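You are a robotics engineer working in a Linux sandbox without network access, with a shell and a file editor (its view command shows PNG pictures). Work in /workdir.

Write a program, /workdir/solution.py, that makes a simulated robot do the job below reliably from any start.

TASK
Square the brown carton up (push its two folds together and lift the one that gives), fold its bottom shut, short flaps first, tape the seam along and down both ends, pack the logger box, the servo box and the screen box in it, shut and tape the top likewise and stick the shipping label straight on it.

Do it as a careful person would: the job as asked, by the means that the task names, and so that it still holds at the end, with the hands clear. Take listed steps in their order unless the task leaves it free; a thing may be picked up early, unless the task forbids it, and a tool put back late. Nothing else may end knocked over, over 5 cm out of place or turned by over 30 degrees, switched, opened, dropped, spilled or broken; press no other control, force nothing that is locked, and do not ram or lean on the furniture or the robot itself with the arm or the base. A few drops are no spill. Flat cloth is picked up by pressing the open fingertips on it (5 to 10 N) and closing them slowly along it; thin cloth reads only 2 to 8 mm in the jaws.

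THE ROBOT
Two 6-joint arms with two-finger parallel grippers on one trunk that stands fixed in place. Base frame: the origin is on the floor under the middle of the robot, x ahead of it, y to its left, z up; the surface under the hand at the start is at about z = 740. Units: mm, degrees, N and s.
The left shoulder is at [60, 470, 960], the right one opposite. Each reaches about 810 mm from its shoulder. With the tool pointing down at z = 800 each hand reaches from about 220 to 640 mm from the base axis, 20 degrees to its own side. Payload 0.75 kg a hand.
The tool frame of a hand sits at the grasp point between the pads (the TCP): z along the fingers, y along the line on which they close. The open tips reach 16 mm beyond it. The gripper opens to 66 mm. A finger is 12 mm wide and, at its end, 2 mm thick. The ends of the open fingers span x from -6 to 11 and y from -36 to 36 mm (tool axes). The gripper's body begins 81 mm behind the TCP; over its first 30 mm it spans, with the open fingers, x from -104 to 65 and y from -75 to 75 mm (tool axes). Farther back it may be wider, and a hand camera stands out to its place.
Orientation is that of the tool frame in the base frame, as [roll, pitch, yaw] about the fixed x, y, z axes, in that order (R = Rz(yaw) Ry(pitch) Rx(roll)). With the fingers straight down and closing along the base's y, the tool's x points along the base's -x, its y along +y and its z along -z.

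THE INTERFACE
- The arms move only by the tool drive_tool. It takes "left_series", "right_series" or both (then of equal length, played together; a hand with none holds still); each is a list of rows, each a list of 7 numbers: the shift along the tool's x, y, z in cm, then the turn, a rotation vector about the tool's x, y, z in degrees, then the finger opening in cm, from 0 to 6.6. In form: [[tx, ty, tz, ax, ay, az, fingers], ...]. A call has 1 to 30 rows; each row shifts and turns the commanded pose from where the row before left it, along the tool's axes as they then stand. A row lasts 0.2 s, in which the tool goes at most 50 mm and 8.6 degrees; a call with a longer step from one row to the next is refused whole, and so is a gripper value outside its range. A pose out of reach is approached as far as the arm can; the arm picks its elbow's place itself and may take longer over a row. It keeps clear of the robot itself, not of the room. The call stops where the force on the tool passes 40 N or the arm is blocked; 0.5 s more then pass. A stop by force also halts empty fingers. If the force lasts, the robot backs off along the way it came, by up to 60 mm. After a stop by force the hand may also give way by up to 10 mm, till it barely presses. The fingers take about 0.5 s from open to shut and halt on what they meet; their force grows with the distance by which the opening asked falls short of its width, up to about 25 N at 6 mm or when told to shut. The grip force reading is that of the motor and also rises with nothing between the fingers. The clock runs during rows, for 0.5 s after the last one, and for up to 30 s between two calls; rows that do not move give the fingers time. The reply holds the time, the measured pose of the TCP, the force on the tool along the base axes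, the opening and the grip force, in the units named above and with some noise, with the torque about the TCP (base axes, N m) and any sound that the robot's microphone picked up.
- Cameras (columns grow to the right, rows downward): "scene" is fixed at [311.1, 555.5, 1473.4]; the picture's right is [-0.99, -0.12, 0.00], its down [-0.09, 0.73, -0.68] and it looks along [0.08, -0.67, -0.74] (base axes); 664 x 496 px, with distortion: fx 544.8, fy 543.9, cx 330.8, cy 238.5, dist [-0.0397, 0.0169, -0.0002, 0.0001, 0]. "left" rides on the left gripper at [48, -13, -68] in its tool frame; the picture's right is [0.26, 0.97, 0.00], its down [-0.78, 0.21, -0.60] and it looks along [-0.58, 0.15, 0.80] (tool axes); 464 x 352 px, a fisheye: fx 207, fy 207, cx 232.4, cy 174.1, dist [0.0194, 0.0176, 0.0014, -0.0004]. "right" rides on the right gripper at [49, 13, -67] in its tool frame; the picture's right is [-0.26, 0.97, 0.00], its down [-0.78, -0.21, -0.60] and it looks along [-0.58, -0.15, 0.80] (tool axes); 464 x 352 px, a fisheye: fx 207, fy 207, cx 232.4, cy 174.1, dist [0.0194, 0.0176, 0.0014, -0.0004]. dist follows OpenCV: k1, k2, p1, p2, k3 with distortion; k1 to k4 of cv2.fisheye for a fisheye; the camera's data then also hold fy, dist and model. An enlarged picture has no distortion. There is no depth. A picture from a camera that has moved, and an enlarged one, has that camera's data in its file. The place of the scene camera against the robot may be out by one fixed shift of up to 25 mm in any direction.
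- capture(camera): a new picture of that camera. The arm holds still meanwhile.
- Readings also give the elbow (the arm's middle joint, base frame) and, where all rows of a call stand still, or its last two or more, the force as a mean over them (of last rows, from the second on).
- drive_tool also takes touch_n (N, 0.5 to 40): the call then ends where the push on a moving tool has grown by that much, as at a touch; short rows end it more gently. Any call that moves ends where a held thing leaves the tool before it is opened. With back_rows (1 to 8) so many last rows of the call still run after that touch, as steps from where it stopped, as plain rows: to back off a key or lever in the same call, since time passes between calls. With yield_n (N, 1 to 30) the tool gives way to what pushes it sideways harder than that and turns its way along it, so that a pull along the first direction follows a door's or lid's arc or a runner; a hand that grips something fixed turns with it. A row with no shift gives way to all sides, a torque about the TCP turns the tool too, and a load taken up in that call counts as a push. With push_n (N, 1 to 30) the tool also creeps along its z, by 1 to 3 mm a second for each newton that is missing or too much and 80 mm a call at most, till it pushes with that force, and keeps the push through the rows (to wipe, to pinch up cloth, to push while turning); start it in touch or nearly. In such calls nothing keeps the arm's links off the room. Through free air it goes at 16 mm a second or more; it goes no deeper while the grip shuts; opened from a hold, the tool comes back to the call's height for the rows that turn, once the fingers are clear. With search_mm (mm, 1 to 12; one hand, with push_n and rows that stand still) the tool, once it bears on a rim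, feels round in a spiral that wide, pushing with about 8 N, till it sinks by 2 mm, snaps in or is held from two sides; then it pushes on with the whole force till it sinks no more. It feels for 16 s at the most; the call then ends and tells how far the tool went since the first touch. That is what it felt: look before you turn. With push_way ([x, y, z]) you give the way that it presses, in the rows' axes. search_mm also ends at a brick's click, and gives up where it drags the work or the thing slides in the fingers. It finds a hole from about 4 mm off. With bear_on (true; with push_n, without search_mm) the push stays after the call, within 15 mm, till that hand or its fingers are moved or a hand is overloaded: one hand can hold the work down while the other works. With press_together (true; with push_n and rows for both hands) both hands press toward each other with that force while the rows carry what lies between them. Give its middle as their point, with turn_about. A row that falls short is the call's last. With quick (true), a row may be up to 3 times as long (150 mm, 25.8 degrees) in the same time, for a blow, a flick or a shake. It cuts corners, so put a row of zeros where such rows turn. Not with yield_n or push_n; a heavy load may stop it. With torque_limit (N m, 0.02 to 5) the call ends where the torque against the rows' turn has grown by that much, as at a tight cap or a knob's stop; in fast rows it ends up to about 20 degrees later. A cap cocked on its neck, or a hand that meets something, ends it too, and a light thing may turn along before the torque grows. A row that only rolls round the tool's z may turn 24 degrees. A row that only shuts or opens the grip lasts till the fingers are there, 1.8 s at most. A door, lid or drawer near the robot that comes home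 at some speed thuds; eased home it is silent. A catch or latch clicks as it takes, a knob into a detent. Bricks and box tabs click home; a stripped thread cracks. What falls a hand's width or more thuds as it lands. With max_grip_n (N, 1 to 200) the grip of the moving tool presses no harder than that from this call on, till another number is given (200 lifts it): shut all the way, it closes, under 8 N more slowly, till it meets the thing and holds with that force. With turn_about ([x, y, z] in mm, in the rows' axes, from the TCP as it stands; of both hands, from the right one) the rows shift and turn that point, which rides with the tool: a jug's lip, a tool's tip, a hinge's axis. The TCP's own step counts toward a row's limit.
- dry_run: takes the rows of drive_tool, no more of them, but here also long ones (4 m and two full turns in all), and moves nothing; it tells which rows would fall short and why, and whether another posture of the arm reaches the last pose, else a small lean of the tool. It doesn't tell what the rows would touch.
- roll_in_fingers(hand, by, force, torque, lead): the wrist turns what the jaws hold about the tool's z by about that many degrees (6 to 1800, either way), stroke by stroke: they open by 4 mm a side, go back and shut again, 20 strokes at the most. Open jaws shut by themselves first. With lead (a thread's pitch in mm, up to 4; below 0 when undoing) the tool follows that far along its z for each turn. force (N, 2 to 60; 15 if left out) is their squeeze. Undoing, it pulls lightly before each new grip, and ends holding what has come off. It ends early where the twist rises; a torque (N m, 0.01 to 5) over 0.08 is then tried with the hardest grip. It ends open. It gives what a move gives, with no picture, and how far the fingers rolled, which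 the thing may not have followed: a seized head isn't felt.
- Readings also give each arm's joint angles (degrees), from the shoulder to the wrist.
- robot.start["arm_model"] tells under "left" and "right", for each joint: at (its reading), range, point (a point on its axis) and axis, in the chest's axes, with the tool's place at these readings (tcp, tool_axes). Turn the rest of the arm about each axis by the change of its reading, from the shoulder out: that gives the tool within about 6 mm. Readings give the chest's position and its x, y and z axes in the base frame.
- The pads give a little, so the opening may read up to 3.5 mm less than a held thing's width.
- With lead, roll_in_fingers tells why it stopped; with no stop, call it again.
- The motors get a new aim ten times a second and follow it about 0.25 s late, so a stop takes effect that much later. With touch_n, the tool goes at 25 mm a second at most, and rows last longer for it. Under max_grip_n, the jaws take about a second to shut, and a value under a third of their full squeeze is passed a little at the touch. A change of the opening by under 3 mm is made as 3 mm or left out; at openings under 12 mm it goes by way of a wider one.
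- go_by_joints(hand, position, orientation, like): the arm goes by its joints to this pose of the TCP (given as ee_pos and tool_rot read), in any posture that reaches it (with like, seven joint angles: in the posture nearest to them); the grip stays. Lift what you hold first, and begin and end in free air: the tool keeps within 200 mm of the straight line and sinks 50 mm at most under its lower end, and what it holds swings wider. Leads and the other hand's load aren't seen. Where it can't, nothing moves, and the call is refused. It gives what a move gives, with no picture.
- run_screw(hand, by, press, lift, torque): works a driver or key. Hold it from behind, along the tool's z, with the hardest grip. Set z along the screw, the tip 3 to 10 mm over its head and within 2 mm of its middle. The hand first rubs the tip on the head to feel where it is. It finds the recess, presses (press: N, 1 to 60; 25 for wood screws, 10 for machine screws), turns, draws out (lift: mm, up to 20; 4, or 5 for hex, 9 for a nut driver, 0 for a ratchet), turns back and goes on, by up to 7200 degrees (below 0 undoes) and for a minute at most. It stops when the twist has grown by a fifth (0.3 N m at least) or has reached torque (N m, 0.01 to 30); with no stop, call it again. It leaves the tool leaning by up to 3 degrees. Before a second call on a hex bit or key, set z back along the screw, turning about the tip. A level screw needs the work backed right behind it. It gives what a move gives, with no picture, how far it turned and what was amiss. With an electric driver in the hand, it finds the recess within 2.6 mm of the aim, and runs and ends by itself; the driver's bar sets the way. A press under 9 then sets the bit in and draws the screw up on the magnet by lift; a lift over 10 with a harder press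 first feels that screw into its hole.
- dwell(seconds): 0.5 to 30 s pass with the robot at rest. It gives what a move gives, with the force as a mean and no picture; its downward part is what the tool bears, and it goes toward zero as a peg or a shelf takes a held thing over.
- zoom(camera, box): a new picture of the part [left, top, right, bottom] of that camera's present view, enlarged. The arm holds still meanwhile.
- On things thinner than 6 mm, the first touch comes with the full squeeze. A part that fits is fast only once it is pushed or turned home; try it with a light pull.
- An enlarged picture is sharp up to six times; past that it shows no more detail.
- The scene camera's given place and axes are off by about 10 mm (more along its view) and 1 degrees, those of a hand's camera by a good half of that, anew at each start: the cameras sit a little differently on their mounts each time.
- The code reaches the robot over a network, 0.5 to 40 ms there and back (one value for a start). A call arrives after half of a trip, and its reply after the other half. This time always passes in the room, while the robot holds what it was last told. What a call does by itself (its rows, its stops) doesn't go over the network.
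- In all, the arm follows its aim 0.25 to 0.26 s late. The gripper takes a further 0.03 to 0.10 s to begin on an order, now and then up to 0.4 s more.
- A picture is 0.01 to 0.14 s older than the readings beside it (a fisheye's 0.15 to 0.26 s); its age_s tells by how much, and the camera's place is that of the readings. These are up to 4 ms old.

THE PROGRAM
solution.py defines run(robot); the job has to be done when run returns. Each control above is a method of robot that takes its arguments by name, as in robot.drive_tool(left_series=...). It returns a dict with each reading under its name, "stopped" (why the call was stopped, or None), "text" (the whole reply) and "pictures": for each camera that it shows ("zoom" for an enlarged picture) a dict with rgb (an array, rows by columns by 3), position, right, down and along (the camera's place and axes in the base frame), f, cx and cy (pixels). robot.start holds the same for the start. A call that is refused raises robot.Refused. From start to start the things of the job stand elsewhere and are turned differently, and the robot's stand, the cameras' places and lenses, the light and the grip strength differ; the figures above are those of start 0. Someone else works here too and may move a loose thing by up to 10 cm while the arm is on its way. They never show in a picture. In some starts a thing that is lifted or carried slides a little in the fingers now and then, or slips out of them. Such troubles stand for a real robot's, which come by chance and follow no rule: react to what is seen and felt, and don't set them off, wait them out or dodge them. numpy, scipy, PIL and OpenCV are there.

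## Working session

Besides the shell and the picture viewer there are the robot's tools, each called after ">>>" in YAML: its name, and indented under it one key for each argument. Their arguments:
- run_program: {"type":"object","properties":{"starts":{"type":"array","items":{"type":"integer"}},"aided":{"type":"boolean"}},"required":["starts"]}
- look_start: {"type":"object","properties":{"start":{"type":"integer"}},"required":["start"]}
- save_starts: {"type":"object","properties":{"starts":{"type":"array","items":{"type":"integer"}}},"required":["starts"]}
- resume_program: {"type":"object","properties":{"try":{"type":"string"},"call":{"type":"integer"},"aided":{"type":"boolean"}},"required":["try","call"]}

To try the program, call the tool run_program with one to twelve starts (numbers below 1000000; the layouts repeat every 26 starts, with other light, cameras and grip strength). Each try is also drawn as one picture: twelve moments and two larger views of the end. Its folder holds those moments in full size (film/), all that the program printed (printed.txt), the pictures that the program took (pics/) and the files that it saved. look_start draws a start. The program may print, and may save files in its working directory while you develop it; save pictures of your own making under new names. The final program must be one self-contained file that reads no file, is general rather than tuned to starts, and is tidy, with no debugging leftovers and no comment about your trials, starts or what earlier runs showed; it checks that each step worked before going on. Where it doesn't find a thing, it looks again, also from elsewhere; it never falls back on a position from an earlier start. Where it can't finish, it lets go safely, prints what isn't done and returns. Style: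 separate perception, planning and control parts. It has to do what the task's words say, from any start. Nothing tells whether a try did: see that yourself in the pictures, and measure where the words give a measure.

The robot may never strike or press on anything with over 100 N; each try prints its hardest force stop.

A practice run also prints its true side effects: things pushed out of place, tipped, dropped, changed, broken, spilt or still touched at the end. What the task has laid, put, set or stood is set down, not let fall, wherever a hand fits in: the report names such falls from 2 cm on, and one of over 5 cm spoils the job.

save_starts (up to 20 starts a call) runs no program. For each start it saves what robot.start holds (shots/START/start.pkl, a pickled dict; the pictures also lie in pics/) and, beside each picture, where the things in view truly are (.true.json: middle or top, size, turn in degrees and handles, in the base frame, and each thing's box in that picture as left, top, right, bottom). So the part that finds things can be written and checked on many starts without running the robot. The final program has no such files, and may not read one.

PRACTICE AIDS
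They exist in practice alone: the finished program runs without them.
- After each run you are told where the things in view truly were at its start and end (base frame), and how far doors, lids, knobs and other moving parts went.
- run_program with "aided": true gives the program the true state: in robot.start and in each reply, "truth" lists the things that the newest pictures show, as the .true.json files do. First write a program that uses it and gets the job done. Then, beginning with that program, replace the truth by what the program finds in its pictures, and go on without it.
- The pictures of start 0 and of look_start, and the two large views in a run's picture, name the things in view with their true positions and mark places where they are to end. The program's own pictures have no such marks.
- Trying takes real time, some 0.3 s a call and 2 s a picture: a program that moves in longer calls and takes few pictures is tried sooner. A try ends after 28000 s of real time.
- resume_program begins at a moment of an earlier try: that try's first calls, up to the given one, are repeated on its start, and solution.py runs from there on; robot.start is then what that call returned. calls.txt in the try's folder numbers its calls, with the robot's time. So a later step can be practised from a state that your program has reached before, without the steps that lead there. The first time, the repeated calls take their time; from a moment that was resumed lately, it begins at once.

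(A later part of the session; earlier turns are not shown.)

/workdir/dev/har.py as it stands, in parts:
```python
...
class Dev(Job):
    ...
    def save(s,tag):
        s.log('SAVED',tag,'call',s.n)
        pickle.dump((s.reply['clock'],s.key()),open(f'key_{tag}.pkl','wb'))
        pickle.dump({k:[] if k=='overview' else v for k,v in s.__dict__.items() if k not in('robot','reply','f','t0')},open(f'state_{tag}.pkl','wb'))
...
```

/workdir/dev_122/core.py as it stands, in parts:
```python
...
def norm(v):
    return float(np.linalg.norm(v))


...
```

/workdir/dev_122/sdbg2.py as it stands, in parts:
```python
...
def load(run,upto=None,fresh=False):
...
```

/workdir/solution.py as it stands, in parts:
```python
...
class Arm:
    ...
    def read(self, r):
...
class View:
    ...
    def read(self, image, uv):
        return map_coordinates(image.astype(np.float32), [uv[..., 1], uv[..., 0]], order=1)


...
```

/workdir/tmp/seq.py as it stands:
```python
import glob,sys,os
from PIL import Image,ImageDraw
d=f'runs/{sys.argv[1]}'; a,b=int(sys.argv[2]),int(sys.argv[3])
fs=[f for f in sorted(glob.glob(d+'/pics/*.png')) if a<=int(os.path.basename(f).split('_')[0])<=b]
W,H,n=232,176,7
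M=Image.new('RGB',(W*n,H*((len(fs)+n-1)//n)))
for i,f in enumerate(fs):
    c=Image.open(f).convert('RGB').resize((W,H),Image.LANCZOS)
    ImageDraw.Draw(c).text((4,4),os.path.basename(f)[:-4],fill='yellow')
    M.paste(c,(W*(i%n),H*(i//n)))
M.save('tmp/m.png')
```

View /workdir/tmp/m.png

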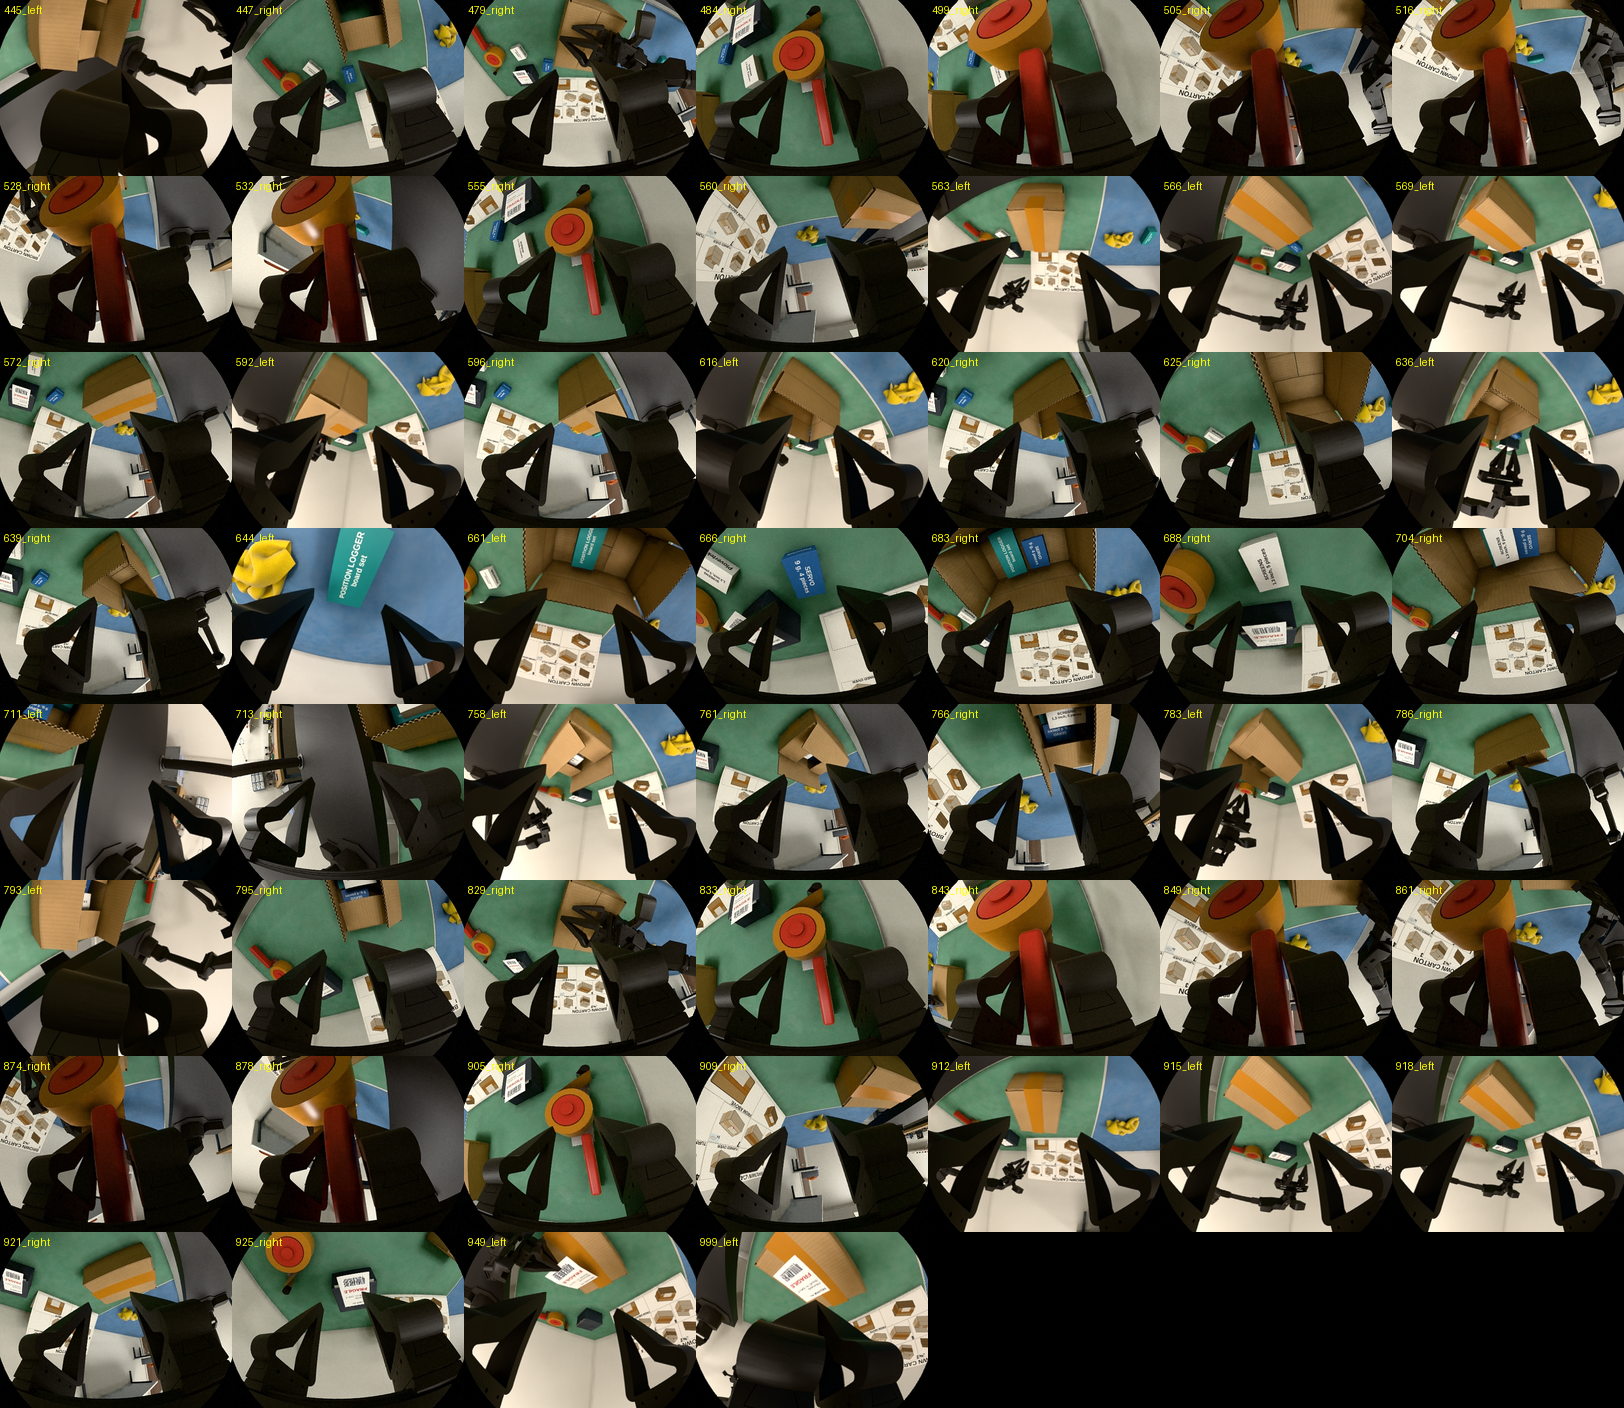

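```bash
cd /workdir && cat > tmp/insp.py <<'E'
import glob,sys,os,re
from PIL import Image,ImageDraw
ds=sorted(glob.glob(f'runs/{sys.argv[1]}_start*'))[int(sys.argv[2]):int(sys.argv[3])]
W,H=270,200
M=Image.new('RGB',(W*6,H*len(ds)))
for r,d in enumerate(ds):
    fs=sorted((f for f in glob.glob(d+'/pics/*.png') if 'scene' not in f),key=lambda f:int(os.path.basename(f).split('_')[0]))
    s=''.join('R' if 'right' in f else 'L' for f in fs)
    ms=[m for m in re.finditer('R{7,}L{2,}',s) if m.start()>40]
    idx=[m.start()+m.group().index('L') for m in ms]
    print(d[-4:],[os.path.basename(fs[i]) for i in idx])
    a,b=idx[0],idx[-1]
    m=[m for m in re.finditer('R{4,}LR',s) if a<m.start()<b]
    k=m[0].end()-3 if m else a
    for c,(i,box) in enumerate([(a-1,(230,0,464,173)),(a,(100,0,334,173)),(k,(115,0,349,173)),(b-1,(230,0,464,173)),(b,(60,0,294,173)),(len(fs)-1,(90,0,324,173))]):
        im=Image.open(fs[i]).convert('RGB').crop(box).resize((W,H),Image.LANCZOS)
        ImageDraw.Draw(im).text((4,H-14),d[-4:]+' '+os.path.basename(fs[i])[:-4],fill='yellow')
        M.paste(im,(W*c,H*r))
M.save(sys.argv[4])
E
python tmp/insp.py 135 0 6 tmp/m.png; python tmp/insp.py 135 6 12 tmp/m2.png
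```

```text
3000 ['563_left.png', '912_left.png']
3001 ['565_left.png', '961_left.png']
3002 ['523_left.png', '870_left.png']
3003 ['517_left.png', '873_left.png']
3004 ['555_left.png', '909_left.png']
3005 ['623_left.png', '977_left.png']
3006 ['529_left.png', '903_left.png']
3007 ['475_left.png', '846_left.png']
3008 ['520_left.png', '866_left.png']
3009 ['486_left.png', '845_left.png']
3010 ['513_left.png', '861_left.png']
3011 ['518_left.png', '871_left.png']
```

View /workdir/tmp/m.png

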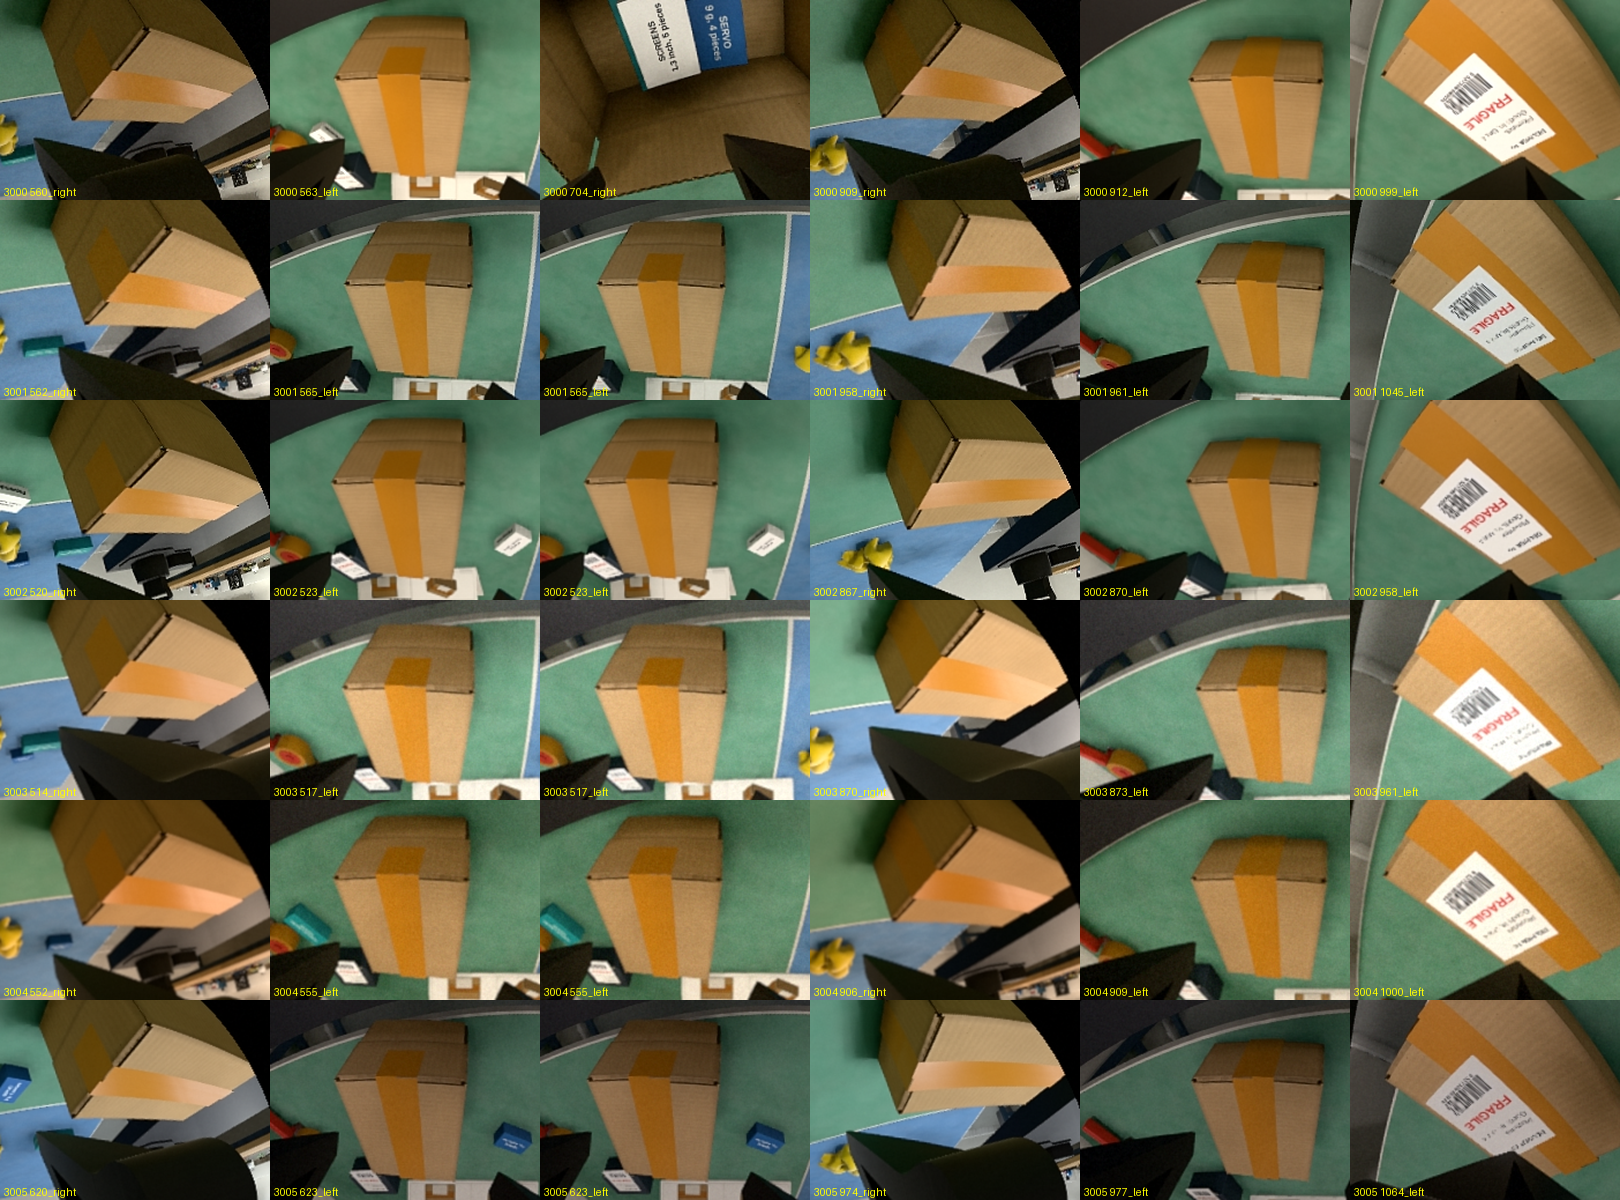

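View /workdir/tmp/m2.png

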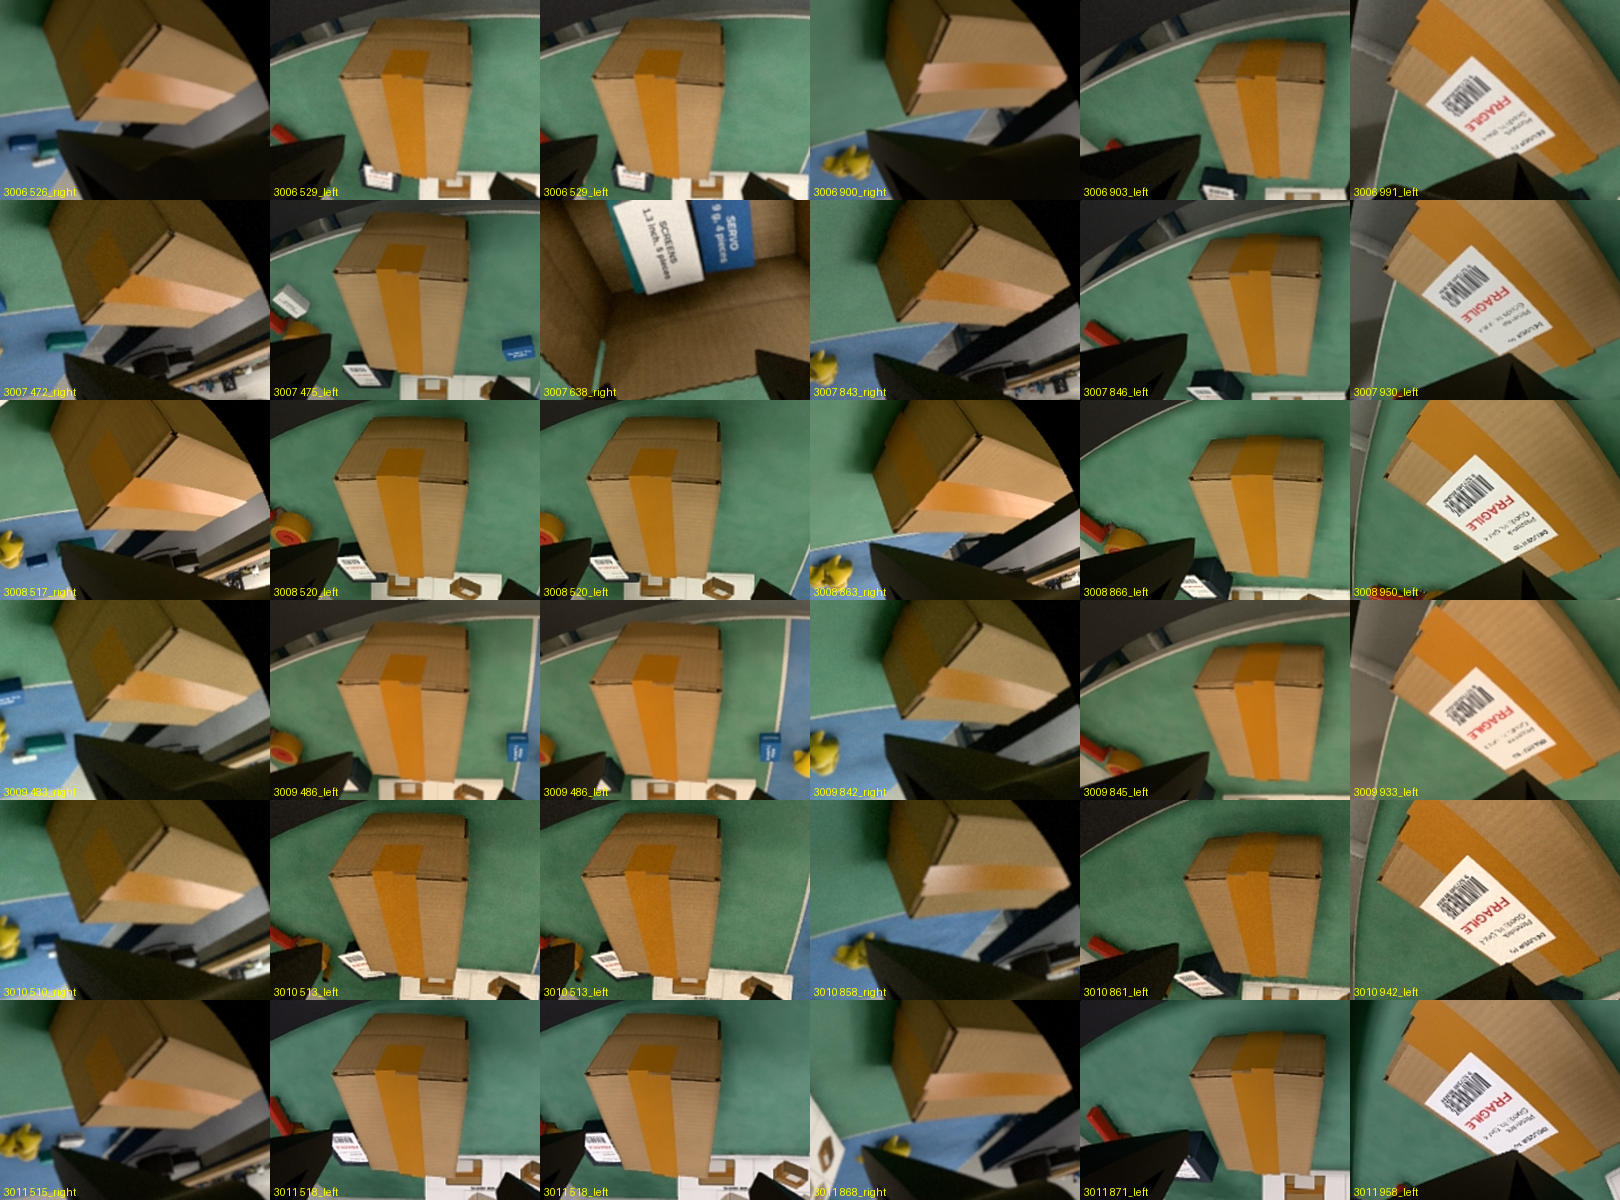

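```bash
cd /workdir && cat > tmp/packed.py <<'E'
import glob,sys,os,json,numpy as np
from PIL import Image,ImageDraw
ds=sorted(glob.glob(f'runs/{sys.argv[1]}_start*'))
ref=[json.load(open(f'runs/135_start3000/pics/{n}.json')) for n in ('704_right','661_left')]
W,H=348,200
M=Image.new('RGB',(W*4,H*((len(ds)+3)//4)))
for i,d in enumerate(ds):
    fs=sorted((f for f in glob.glob(d+'/pics/*.json') if 'scene' not in f and 'true' not in f),key=lambda f:int(os.path.basename(f).split('_')[0]))
    near=[f for f in fs if any(np.linalg.norm(np.subtract((j:=json.load(open(f)))['position'],r['position']))<45 and np.dot(j['along'],r['along'])>.93 for r in ref)]
    print(d[-4:],[os.path.basename(f)[:-5] for f in near])
    im=Image.open(near[-1][:-4]+'png').convert('RGB').crop((58,0,406,200))
    ImageDraw.Draw(im).text((4,H-14),d[-4:]+' '+os.path.basename(near[-1])[:-5],fill='yellow')
    M.paste(im,(W*(i%4),H*(i//4)))
M.save('tmp/m.png')
E
python tmp/packed.py 135; head -c 600 runs/135_start3009/calls.txt; echo; grep -n -i "stop" runs/135_start3009/calls.txt | head; python - <<'E'
import glob,sys,os
from PIL import Image,ImageDraw
d='runs/135_start3005'
fs=[f for f in sorted(glob.glob(d+'/pics/*.png')) if 470<=int(os.path.basename(f).split('_')[0])<=625]
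W,H,n=232,176,7
M=Image.new('RGB',(W*n,H*((len(fs)+n-1)//n)))
for i,f in enumerate(fs):
    c=Image.open(f).convert('RGB').resize((W,H),Image.LANCZOS)
    ImageDraw.Draw(c).text((4,4),os.path.basename(f)[:-4],fill='yellow')
    M.paste(c,(W*(i%n),H*(i//n)))
M.save('tmp/m2.png')
E
```

```text
3000 ['625_right', '661_left', '704_right']
3001 ['629_right', '707_left', '757_right']
3002 ['585_right', '622_left', '640_left', '664_left']
3003 ['583_right', '624_left', '667_right']
3004 ['621_right', '660_right', '699_right']
3005 ['685_right', '720_left', '748_left', '767_right']
3006 ['595_right', '637_left', '662_left', '690_left']
3007 ['538_right', '576_left', '596_left', '638_right']
3008 ['581_right', '617_left', '659_right']
3009 ['549_right', '590_left', '608_left', '630_left']
3010 ['574_right', '611_left', '631_left', '656_left']
3011 ['584_right', '627_left', '665_left']
1 1.1 s drive_tool
2 2.4 s go_by_joints
3 4.2 s go_by_joints
4 5.2 s dwell
5 5.2 s capture
6 6.8 s go_by_joints
7 8.3 s go_by_joints
8 10.8 s go_by_joints
9 11.8 s dwell
10 11.8 s capture
11 14.6 s go_by_joints
12 17.4 s go_by_joints
13 18.4 s dwell
14 18.4 s capture
15 21.1 s go_by_joints
16 22.4 s go_by_joints
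17 23.4 s dwell
18 23.4 s capture
19 25.3 s go_by_joints
20 27.2 s go_by_joints
21 28.2 s dwell
22 28.2 s capture
23 30.4 s go_by_joints
24 31.6 s go_by_joints
25 32.6 s dwell
26 32.6 s capture
27 34.4 s go_by_joints
28 35.4 s dwell
29 35.4 s capture
30 37.2 s go_by_joints
31 38.2 s dw
```

View /workdir/tmp/m.png

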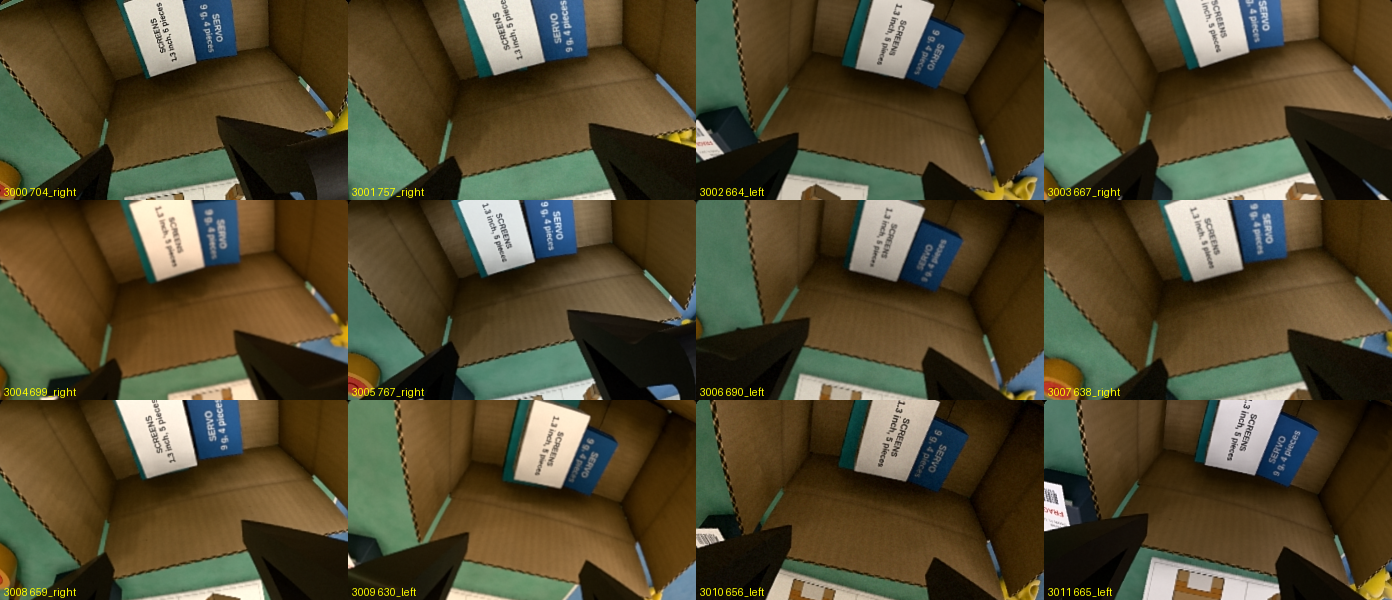

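View /workdir/tmp/m2.png

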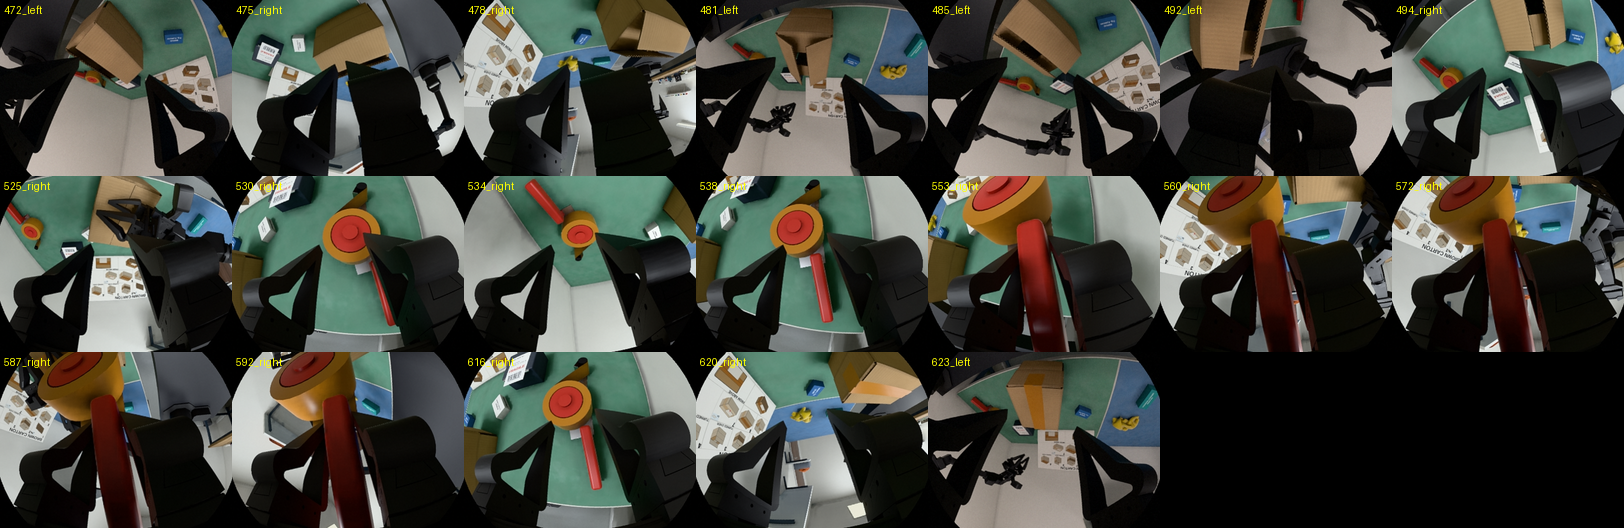

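```bash
cd /workdir && python tmp/seq.py 135_start3005 395 472; sed -n 1,60p runs/135_start3005/printed.txt; grep -n "not in the hand" -B14 -A6 solution.py | head -80; awk '{print $4,$5,$6,$7}' runs/135_start3009/calls.txt | sort | uniq -c
```

```text
Setback: the tape gun is not in the hand.
The carton is packed, taped and labelled.
1947-        self.move({'right': grasp + Z * 200}, speed=100)
1948-        self.see_gun()
1949-
1950-    def hanging(self, place, angle):
1951-        """The hand over the gun's place when the gun, with its nose on the table, has swung by that angle."""
1952-        return place @ (self.gun_grasp + 190 * vec(1 - cosd(angle), 0, sind(angle)))
1953-
1954-    def see_gun(self):
1955-        """Measure how the gun sits in the fingers."""
1956-        arm, view = self['right'], self.look('right')
1957-        view.free = view.field
1958-        gun = Thing(partial(held_gun_shape, view.tool, self.gun), np.zeros(6), (6, 1, 6, 3, 10, 5))
1959-        share = fit([view], [gun], (40, 30, 20, 12, 8, 5, 3, 2), slop=SLOP / 100)[0]
1960-        if share < .4 or not 18 < arm.gap < 28:
1961:            raise Failed('the tape gun is not in the hand')
1962-        self.gun = Pose().nudged(gun.state) @ self.gun
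1963-        self.held['right'] = [(*self.gun.at(point), radius) for point, radius in (((38, 9, 0), 60), (ROLLER, 28), ((-135, -17, 0), 25))]
1964-
1965-    def roll(self, top, *steps, force=0 * Z, speed=50):
1966-        """Lead the gun's roller through (along, height, pitch), pressing with a force given in the opening's axes."""
1967-        arm = self['right']
--
2129-        self.locate_carton()
2130-        self.carry(bench(self.opening().p[2]))
2131-        if not self.label:
2132-            self.take_label()
2133-        lay = lambda *step: self.opening() @ laying(*step) @ self.label.inv()
2134-        way = [(-32, 50, 10), (-34, 38, 12), (-38, 22, 20), (-41, 10, 25)]
2135-        self.held['right'] = [(*self.label.at(45, 0, -10), 55)]
2136-        self.enter('right', [lay(-32, 90, 10)] + [lay(*step) for step in way])
2137-        self.held['right'] = ()
2138-        self.move({'right': lay(-32, 60, 10)}, speed=40)
2139-        self.trim('right')
2140-        seen = self.see_label(self['right'].pose @ self.label)
2141-        self.label = None if seen is None else self.label @ stand(seen, 0)
2142-        if not self.label:
2143:            raise Failed('the label is not in the hand')
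2144-        for step in way:
2145-            self.move({'right': lay(*step)}, speed=40)
2146-            self.trim('right', tries=1)
2147-        self.enter('left', [self.opening() @ dabbing(0, a, z) for a, z in ((50, 80), (38, 0), (-38, 0))], 0)
2148-        self.dab(0, 38)
2149-        self.dab(0, 8)
    104 capture   
    506 drive_tool   
    107 dwell   
    154 go_by_joints   
```

View /workdir/tmp/m.png

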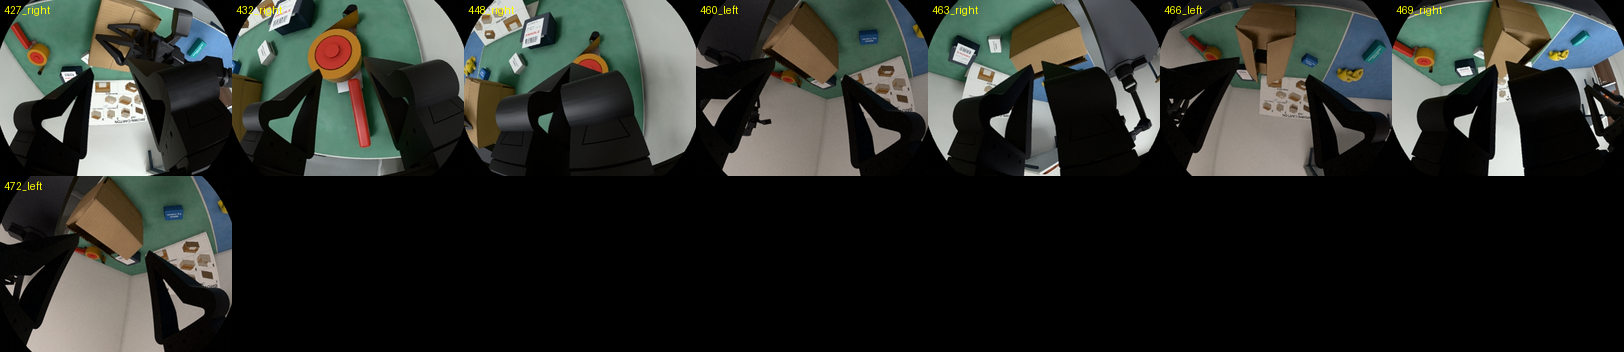

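```bash
cd /workdir && ls -l --time-style=full-iso runs/135_start300{0,5}/{solution.py,film.png} | awk '{print $7,$9}'; python - <<'E'
import ast,re,builtins,symtable
src=open('solution.py').read(); t=ast.parse(src)
words=re.findall(r'[A-Za-z_]\w*',src)
from collections import Counter
c=Counter(words)
names=[n.name for n in ast.walk(t) if isinstance(n,(ast.FunctionDef,ast.ClassDef))]
for n in t.body:
    if isinstance(n,ast.Assign):
        names+=[x.id for tg in n.targets for x in ast.walk(tg) if isinstance(x,ast.Name)]
    if isinstance(n,(ast.Import,ast.ImportFrom)): names+=[a.asname or a.name for a in n.names]
print('unused:',[n for n in names if c[n]<2 and not n.startswith('__')])
import solution
def walk(s):
    for y in s.get_symbols():
        if y.is_global() and y.is_referenced() and not hasattr(solution,y.get_name()) and not hasattr(builtins,y.get_name()): print('undefined',y.get_name(),s.get_name())
    for k in s.get_children(): walk(k)
walk(symtable.symtable(src,'s','exec'))
attrs={n.attr for n in ast.walk(t) if isinstance(n,ast.Attribute) and isinstance(n.value,ast.Name) and n.value.id=='self' and isinstance(n.ctx,ast.Load)}
stored={n.attr for n in ast.walk(t) if isinstance(n,ast.Attribute) and isinstance(n.ctx,ast.Store)}|set(names)
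print('unset attrs',attrs-stored)
print('longest line',max(map(len,src.split('\n'))))
E
grep -n -i "open(\|pickle\|truth\|print(\|\brun [0-9]\|trial\|start [0-9]\|debug\|todo" solution.py; grep -n "def attempt" -A75 solution.py | head -130
```

```text
00:00:00.000000000 runs/135_start3000/film.png
09:52:18.658837189 runs/135_start3000/solution.py
00:00:00.000000000 runs/135_start3005/film.png
09:52:19.658970330 runs/135_start3005/solution.py
unused: ['run']
undefined xs top
undefined ys top
undefined z top
undefined x top
undefined y top
undefined zs top
unset attrs set()
longest line 161
1091:    return max(shifts, key=lambda shift: min(14, clearance(footprint(name, box + shift + Z * 35), blocks)))
1131:            points = footprint(name, spot)
1148:            if abs(grasp.p[0]) >= BALANCED and clearance(points := footprint(name, end), blocks) > 16 and bare(points, 20):
1167:def footprint(name, box):
1188:    room = lambda shift: clearance(footprint(name, box + shift), blocks)
1192:              and bare(footprint(name, box + d), 15)]
1493:                print(f'Setback: {error}.')
1630:        within = lambda name, blocks: clearance(footprint(name, self.box(name)), blocks) < 0
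2173:    print('Not done: ' + '; '.join(undone) if undone else 'The carton is packed, taped and labelled.')
1481:    def attempt(self, step):
1482-        """Do a step; after a failure get clear, see how the carton stands and try again. Gives the last failure, or None."""
1483-        failure = None
1484-        for _ in range(4):
1485-            try:
1486-                if failure:
1487-                    self.get_clear()
1488-                    if 'carton' in self.scene.known:
1489-                        self.locate_carton(afresh=True)
1490-                return step()
1491-            except Failed as error:
1492-                failure = error
1493-                print(f'Setback: {error}.')
1494-        return failure
1495-
1496-    def get_clear(self):
1497-        """Take the hands off the work, and put the tape gun back."""
1498-        if self.holds_gun():
1499-            self.back_off('right', (0, 90), (0, 50))
1500-            self.back_off('left', (0, 70))
1501-            self.park('left')
1502-            self.return_gun()
1503-        self.gun = None
1504-        for side in SIDES:
1505-            arm = self[side]
1506-            if not (side == 'right' and self.label):
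1507-                if arm.grip == 0 and arm.gap > 15:
1508-                    self.set_down(side)
1509-                arm.load, self.held[side] = (0, Z), ()
1510-                self.fingers(**{side: min(66, arm.gap + 10)})
1511-            if arm.pose.p[2] < 1020:
1512-                self.back_off(side, (40, 70), (0, 70), (40, 0))
1513-        self.park(*SIDES)
1514-
1515-    def set_down(self, side):
1516-        """Lower a hand till what it holds bears on something."""
1517-        with suppress(Failed):
1518-            self.move({side: self[side].goal + Z * (TABLE + 20 - self[side].goal.p[2])}, speed=25, touch_n=10)
1519-
1520-    def work(self):
1521-        """Do the steps in their order; gives the names of those that are not done."""
1522-        steps = self.steps()
1523-        for done, (name, step) in enumerate(steps):
1524-            if failure := self.attempt(step):
1525-                self.give_up()
1526-                return [f'{name} ({failure})'] + [name for name, _ in steps[done + 1:]]
1527-        return []
1528-
1529-    def give_up(self):
1530-        """Get clear; what cannot be put back is set down where it is."""
1531-        with suppress(Failed):
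1532-            self.get_clear()
1533-        if self.label:
1534-            self.set_down('right')
1535-        self.gun = self.label = None
1536-        with suppress(Failed):
1537-            self.get_clear()
1538-
1539-    def survey(self):
1540-        self.fingers(0, left=66, right=66)
1541-        self.overview += self.look_over(SIDES, SURVEY)
1542-        missing = self.scene.survey(self.overview)
1543-        if missing:
1544-            self.scene.known.clear()
1545-            raise Failed(f'the {missing[0]} is not to be found')
1546-
1547-    def box(self, name):
1548-        return self.scene[name].shape(self.scene[name].state)[-1][0]
1549-
1550-    def size(self, name):
1551-        return self.scene[name].blocks()[2][-1] * 2
1552-
1553-    def fallen(self, name):
1554-        return self.size(name)[2] > BOXES[name][0][2]
1555-
1556-    def carry_box(self, name, way):
```

>>> run_program:
  starts: [3012,3013,3014,3015,3016,3017,3018,3019,3020,3021,3022,3023]

```text
start 3012: the program ran to its end; ended at 1346 s after 905 calls; force stops 0; side effects: none; picture: runs/136_start3012/film.png
truly, at the start (base frame, mm): brown carton middle [474.0, -18.0, 742.0], turned -111.0 degrees; logger box middle [370.0, 219.0, 760.0], turned 5.0 degrees; brown carton inside top [437.0, -4.0, 818.0], turned -111.0 degrees; servo box middle [304.0, 68.0, 757.0], turned 176.0 degrees; screen box middle [539.0, 197.0, 755.0], turned -100.0 degrees; shipping label middle [617.0, -226.0, 815.0], turned -98.0 degrees; brown carton back bottom flap middle [343.0, -129.0, 751.0], turned to 0.0 degrees (shut 90.0, open 0.0); brown carton back wall middle [421.0, -159.0, 751.0], turned to 178.0 degrees (shut 90.0, open 0.0); brown carton front bottom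 flap middle [396.0, 11.0, 742.0], turned to 0.0 degrees (shut 90.0, open 0.0); brown carton left bottom flap middle [412.0, 43.0, 748.0], turned to 0.0 degrees (shut 90.0, open 0.0); brown carton back top flap middle [499.0, -188.0, 751.0], turned to 0.0 degrees (shut 90.0, open 0.0); brown carton left wall middle [486.0, 14.0, 748.0], turned to 2.0 degrees (shut 90.0, open 0.0); brown carton front top flap middle [552.0, -48.0, 742.0], turned to 0.0 degrees (shut 90.0, open 0.0); brown carton left top flap middle [561.0, -14.0, 748.0], turned to 0.0 degrees (shut 90.0, open 0.0); label feeder middle [643.0, -230.0, 777.0], turned -98.0 degrees
truly, at the end (base frame, mm): brown carton middle [412.0, 38.0, 787.0], turned -13.0 degrees; shipping label middle [384.0, -68.0, 835.0], turned -103.0 degrees; red tape gun middle [436.0, -490.0, 769.0], turned 11.0 degrees; brown carton back wall middle [375.0, -111.0, 787.0], turned to 89.0 degrees (shut 90.0, open 0.0); brown carton back top flap middle [384.0, -74.0, 833.0], turned to 90.1 degrees (shut 90.0, open 0.0); yellow cloth middle [627.0, 393.0, 763.0], its own corners [[720.0, 402.0, 741.0], [681.0, 339.0, 741.0], [572.0, 351.0, 741.0], [597.0, 488.0, 750.0]], 22% lying open; brown carton left top flap middle [322.0, -21.0, 829.0], turned to 89.8 degrees (shut 90.0, open 0.0); brown carton right top flap middle [466.0, -52.0, 829.0], turned to 89.8 degrees (shut 90.0, open 0.0); brown carton back bottom flap middle [384.0, -74.0, 742.0], turned to 90.0 degrees (shut 90.0, open 0.0); label feeder middle [643.0, -230.0, 777.0], turned -98.0 degrees; brown carton left wall middle [285.0, -12.0, 787.0], turned to 91.0 degrees (shut 90.0, open 0.0); brown carton front top flap middle [404.0, 1.0, 833.0], turned to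 90.1 degrees (shut 90.0, open 0.0); brown carton right wall middle [503.0, -62.0, 787.0], turned to 91.0 degrees (shut 90.0, open 0.0)
truly, parts that move: brown carton back bottom flap turns from 90 (shut) to 0 (open) degrees: 0 at the start, -2.1 to 90.3 on the way, 90 at the end; brown carton back wall turns from 90 (shut) to 0 (open) degrees: 178 at the start, 45 to 178 on the way, 89 at the end; brown carton front bottom flap turns from 90 (shut) to 0 (open) degrees: 0 at the start, 0 to 90.3 on the way, 90 at the end; brown carton left bottom flap turns from 90 (shut) to 0 (open) degrees: 0 at the start, 0 to 93.2 on the way, 89.7 at the end; brown carton back top flap turns from 90 (shut) to 0 (open) degrees: 0 at the start, -1.9 to 90.3 on the way, 90.1 at the end; brown carton left wall turns from 90 (shut) to 0 (open) degrees: 2 at the start, 2 to 135 on the way, 91 at the end; brown carton front top flap turns from 90 (shut) to 0 (open) degrees: 0 at the start, -3 to 90.3 on the way, 90.1 at the end; brown carton left top flap turns from 90 (shut) to 0 (open) degrees: 0 at the start, 0 to 95.1 on the way, 89.8 at the end
The carton is packed, taped and labelled.

start 3013: the program ran to its end; ended at 1386 s after 933 calls; force stops 0; side effects: none; picture: runs/136_start3013/film.png
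truly, at the start (base frame, mm): brown carton middle [378.0, -72.0, 742.0], turned -76.0 degrees; logger box middle [322.0, 121.0, 760.0], turned 113.0 degrees; brown carton inside top [339.0, -81.0, 818.0], turned -76.0 degrees; servo box middle [583.0, -35.0, 757.0], turned 80.0 degrees; screen box middle [492.0, 116.0, 755.0], turned 35.0 degrees; shipping label middle [601.0, -243.0, 815.0], turned -92.0 degrees; brown carton back wall middle [414.0, -217.0, 751.0], turned to 178.0 degrees (shut 90.0, open 0.0); brown carton back bottom flap middle [333.0, -237.0, 751.0], turned to 0.0 degrees (shut 90.0, open 0.0); brown carton back top flap middle [495.0, -197.0, 751.0], turned to 0.0 degrees (shut 90.0, open 0.0); brown carton front bottom flap middle [296.0, -92.0, 742.0], turned to 0.0 degrees (shut 90.0, open 0.0); brown carton left wall middle [369.0, -38.0, 748.0], turned to 2.0 degrees (shut 90.0, open 0.0); brown carton left bottom flap middle [292.0, -57.0, 748.0], turned to 0.0 degrees (shut 90.0, open 0.0); brown carton front top flap middle [459.0, -51.0, 742.0], turned to 0.0 degrees (shut 90.0, open 0.0); brown carton left top flap middle [447.0, -18.0, 748.0], turned to 0.0 degrees (shut 90.0, open 0.0); label feeder middle [627.0, -244.0, 777.0], turned -92.0 degrees; red tape gun middle [546.0, -491.0, 769.0], turned 7.0 degrees
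truly, at the end (base frame, mm): brown carton middle [390.0, 41.0, 787.0], turned -13.0 degrees; shipping label middle [366.0, -67.0, 835.0], turned -104.0 degrees; brown carton back wall middle [361.0, -110.0, 787.0], turned to 92.6 degrees (shut 90.0, open 0.0); brown carton back top flap middle [370.0, -73.0, 833.0], turned to 90.1 degrees (shut 90.0, open 0.0); red tape gun middle [553.0, -491.0, 769.0], turned 7.0 degrees; brown carton right top flap middle [447.0, -53.0, 829.0], turned to 89.8 degrees (shut 90.0, open 0.0); brown carton left top flap middle [304.0, -16.0, 829.0], turned to 89.8 degrees (shut 90.0, open 0.0); brown carton back bottom flap middle [370.0, -73.0, 742.0], turned to 90.0 degrees (shut 90.0, open 0.0); label feeder middle [627.0, -244.0, 777.0], turned -92.0 degrees; yellow cloth middle [627.0, 342.0, 763.0], its own corners [[720.0, 352.0, 741.0], [681.0, 289.0, 741.0], [572.0, 301.0, 741.0], [597.0, 438.0, 750.0]], 22% lying open; brown carton right wall middle [484.0, -61.0, 787.0], turned to 87.4 degrees (shut 90.0, open 0.0); brown carton left wall middle [267.0, -9.0, 787.0], turned to 87.4 degrees (shut 90.0, open 0.0); brown carton front top flap middle [381.0, 4.0, 833.0], turned to 90.1 degrees (shut 90.0, open 0.0)
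truly, parts that move: brown carton back wall turns from 90 (shut) to 0 (open) degrees: 178 at the start, 45 to 178 on the way, 92.6 at the end; brown carton back bottom flap turns from 90 (shut) to 0 (open) degrees: 0 at the start, -1.6 to 90.3 on the way, 90 at the end; brown carton back top flap turns from 90 (shut) to 0 (open) degrees: 0 at the start, -1.6 to 90.3 on the way, 90.1 at the end; brown carton front bottom flap turns from 90 (shut) to 0 (open) degrees: 0 at the start, 0 to 90.3 on the way, 90 at the end; brown carton left wall turns from 90 (shut) to 0 (open) degrees: 2 at the start, 2 to 135 on the way, 87.4 at the end; brown carton left bottom flap turns from 90 (shut) to 0 (open) degrees: 0 at the start, 0 to 94.1 on the way, 89.7 at the end; brown carton front top flap turns from 90 (shut) to 0 (open) degrees: 0 at the start, -3.3 to 90.3 on the way, 90.1 at the end; brown carton left top flap turns from 90 (shut) to 0 (open) degrees: 0 at the start, -1.4 to 94 on the way, 89.8 at the end
The carton is packed, taped and labelled.

start 3014: the program ran to its end; ended at 1324 s after 893 calls; force stops 0; side effects: none; picture: runs/136_start3014/film.png
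truly, at the start (base frame, mm): brown carton middle [365.0, -117.0, 742.0], turned -75.0 degrees; logger box middle [387.0, 172.0, 760.0], turned 98.0 degrees; brown carton inside top [327.0, -127.0, 818.0], turned -75.0 degrees; servo box middle [543.0, 47.0, 757.0], turned -124.0 degrees; screen box middle [612.0, -81.0, 755.0], turned -92.0 degrees; shipping label middle [578.0, -311.0, 815.0], turned -91.0 degrees; brown carton back wall middle [405.0, -261.0, 751.0], turned to 178.0 degrees (shut 90.0, open 0.0); brown carton back top flap middle [486.0, -239.0, 751.0], turned to 0.0 degrees (shut 90.0, open 0.0); brown carton back bottom flap middle [324.0, -284.0, 751.0], turned to 0.0 degrees (shut 90.0, open 0.0); label feeder middle [604.0, -311.0, 777.0], turned -91.0 degrees; brown carton left wall middle [356.0, -83.0, 748.0], turned to 2.0 degrees (shut 90.0, open 0.0); brown carton left bottom flap middle [279.0, -104.0, 748.0], turned to 0.0 degrees (shut 90.0, open 0.0); red tape gun middle [418.0, -528.0, 769.0], turned 20.0 degrees; brown carton left top flap middle [433.0, -62.0, 748.0], turned to 0.0 degrees (shut 90.0, open 0.0); brown carton front top flap middle [446.0, -95.0, 742.0], turned to 0.0 degrees (shut 90.0, open 0.0); brown carton front bottom flap middle [284.0, -139.0, 742.0], turned to 0.0 degrees (shut 90.0, open 0.0)
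truly, at the end (base frame, mm): brown carton middle [400.0, 43.0, 787.0], turned -12.0 degrees; shipping label middle [377.0, -66.0, 835.0], turned -103.0 degrees; red tape gun middle [434.0, -524.0, 769.0], turned 21.0 degrees; brown carton back wall middle [371.0, -108.0, 787.0], turned to 91.3 degrees (shut 90.0, open 0.0); brown carton back top flap middle [379.0, -71.0, 833.0], turned to 90.1 degrees (shut 90.0, open 0.0); label feeder middle [604.0, -311.0, 777.0], turned -91.0 degrees; yellow cloth middle [577.0, 342.0, 763.0], its own corners [[670.0, 352.0, 741.0], [631.0, 289.0, 741.0], [522.0, 301.0, 741.0], [547.0, 438.0, 750.0]], 22% lying open; brown carton right top flap middle [457.0, -49.0, 829.0], turned to 89.8 degrees (shut 90.0, open 0.0); brown carton left top flap middle [313.0, -17.0, 829.0], turned to 89.8 degrees (shut 90.0, open 0.0); brown carton back bottom flap middle [379.0, -71.0, 742.0], turned to 90.0 degrees (shut 90.0, open 0.0); brown carton left wall middle [276.0, -9.0, 787.0], turned to 88.7 degrees (shut 90.0, open 0.0); brown carton right wall middle [495.0, -56.0, 787.0], turned to 88.7 degrees (shut 90.0, open 0.0); brown carton front top flap middle [392.0, 5.0, 833.0], turned to 90.1 degrees (shut 90.0, open 0.0)
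truly, parts that move: brown carton back wall turns from 90 (shut) to 0 (open) degrees: 178 at the start, 45 to 178 on the way, 91.3 at the end; brown carton back top flap turns from 90 (shut) to 0 (open) degrees: 0 at the start, -1.7 to 90.3 on the way, 90.1 at the end; brown carton back bottom flap turns from 90 (shut) to 0 (open) degrees: 0 at the start, -1.9 to 90.3 on the way, 90 at the end; brown carton left wall turns from 90 (shut) to 0 (open) degrees: 2 at the start, 2 to 135 on the way, 88.7 at the end; brown carton left bottom flap turns from 90 (shut) to 0 (open) degrees: 0 at the start, 0 to 99.3 on the way, 89.7 at the end; brown carton left top flap turns from 90 (shut) to 0 (open) degrees: 0 at the start, 0 to 97.3 on the way, 89.8 at the end; brown carton front top flap turns from 90 (shut) to 0 (open) degrees: 0 at the start, -4.1 to 90.3 on the way, 90.1 at the end; brown carton front bottom flap turns from 90 (shut) to 0 (open) degrees: 0 at the start, 0 to 90.3 on the way, 90 at the end
The carton is packed, taped and labelled.

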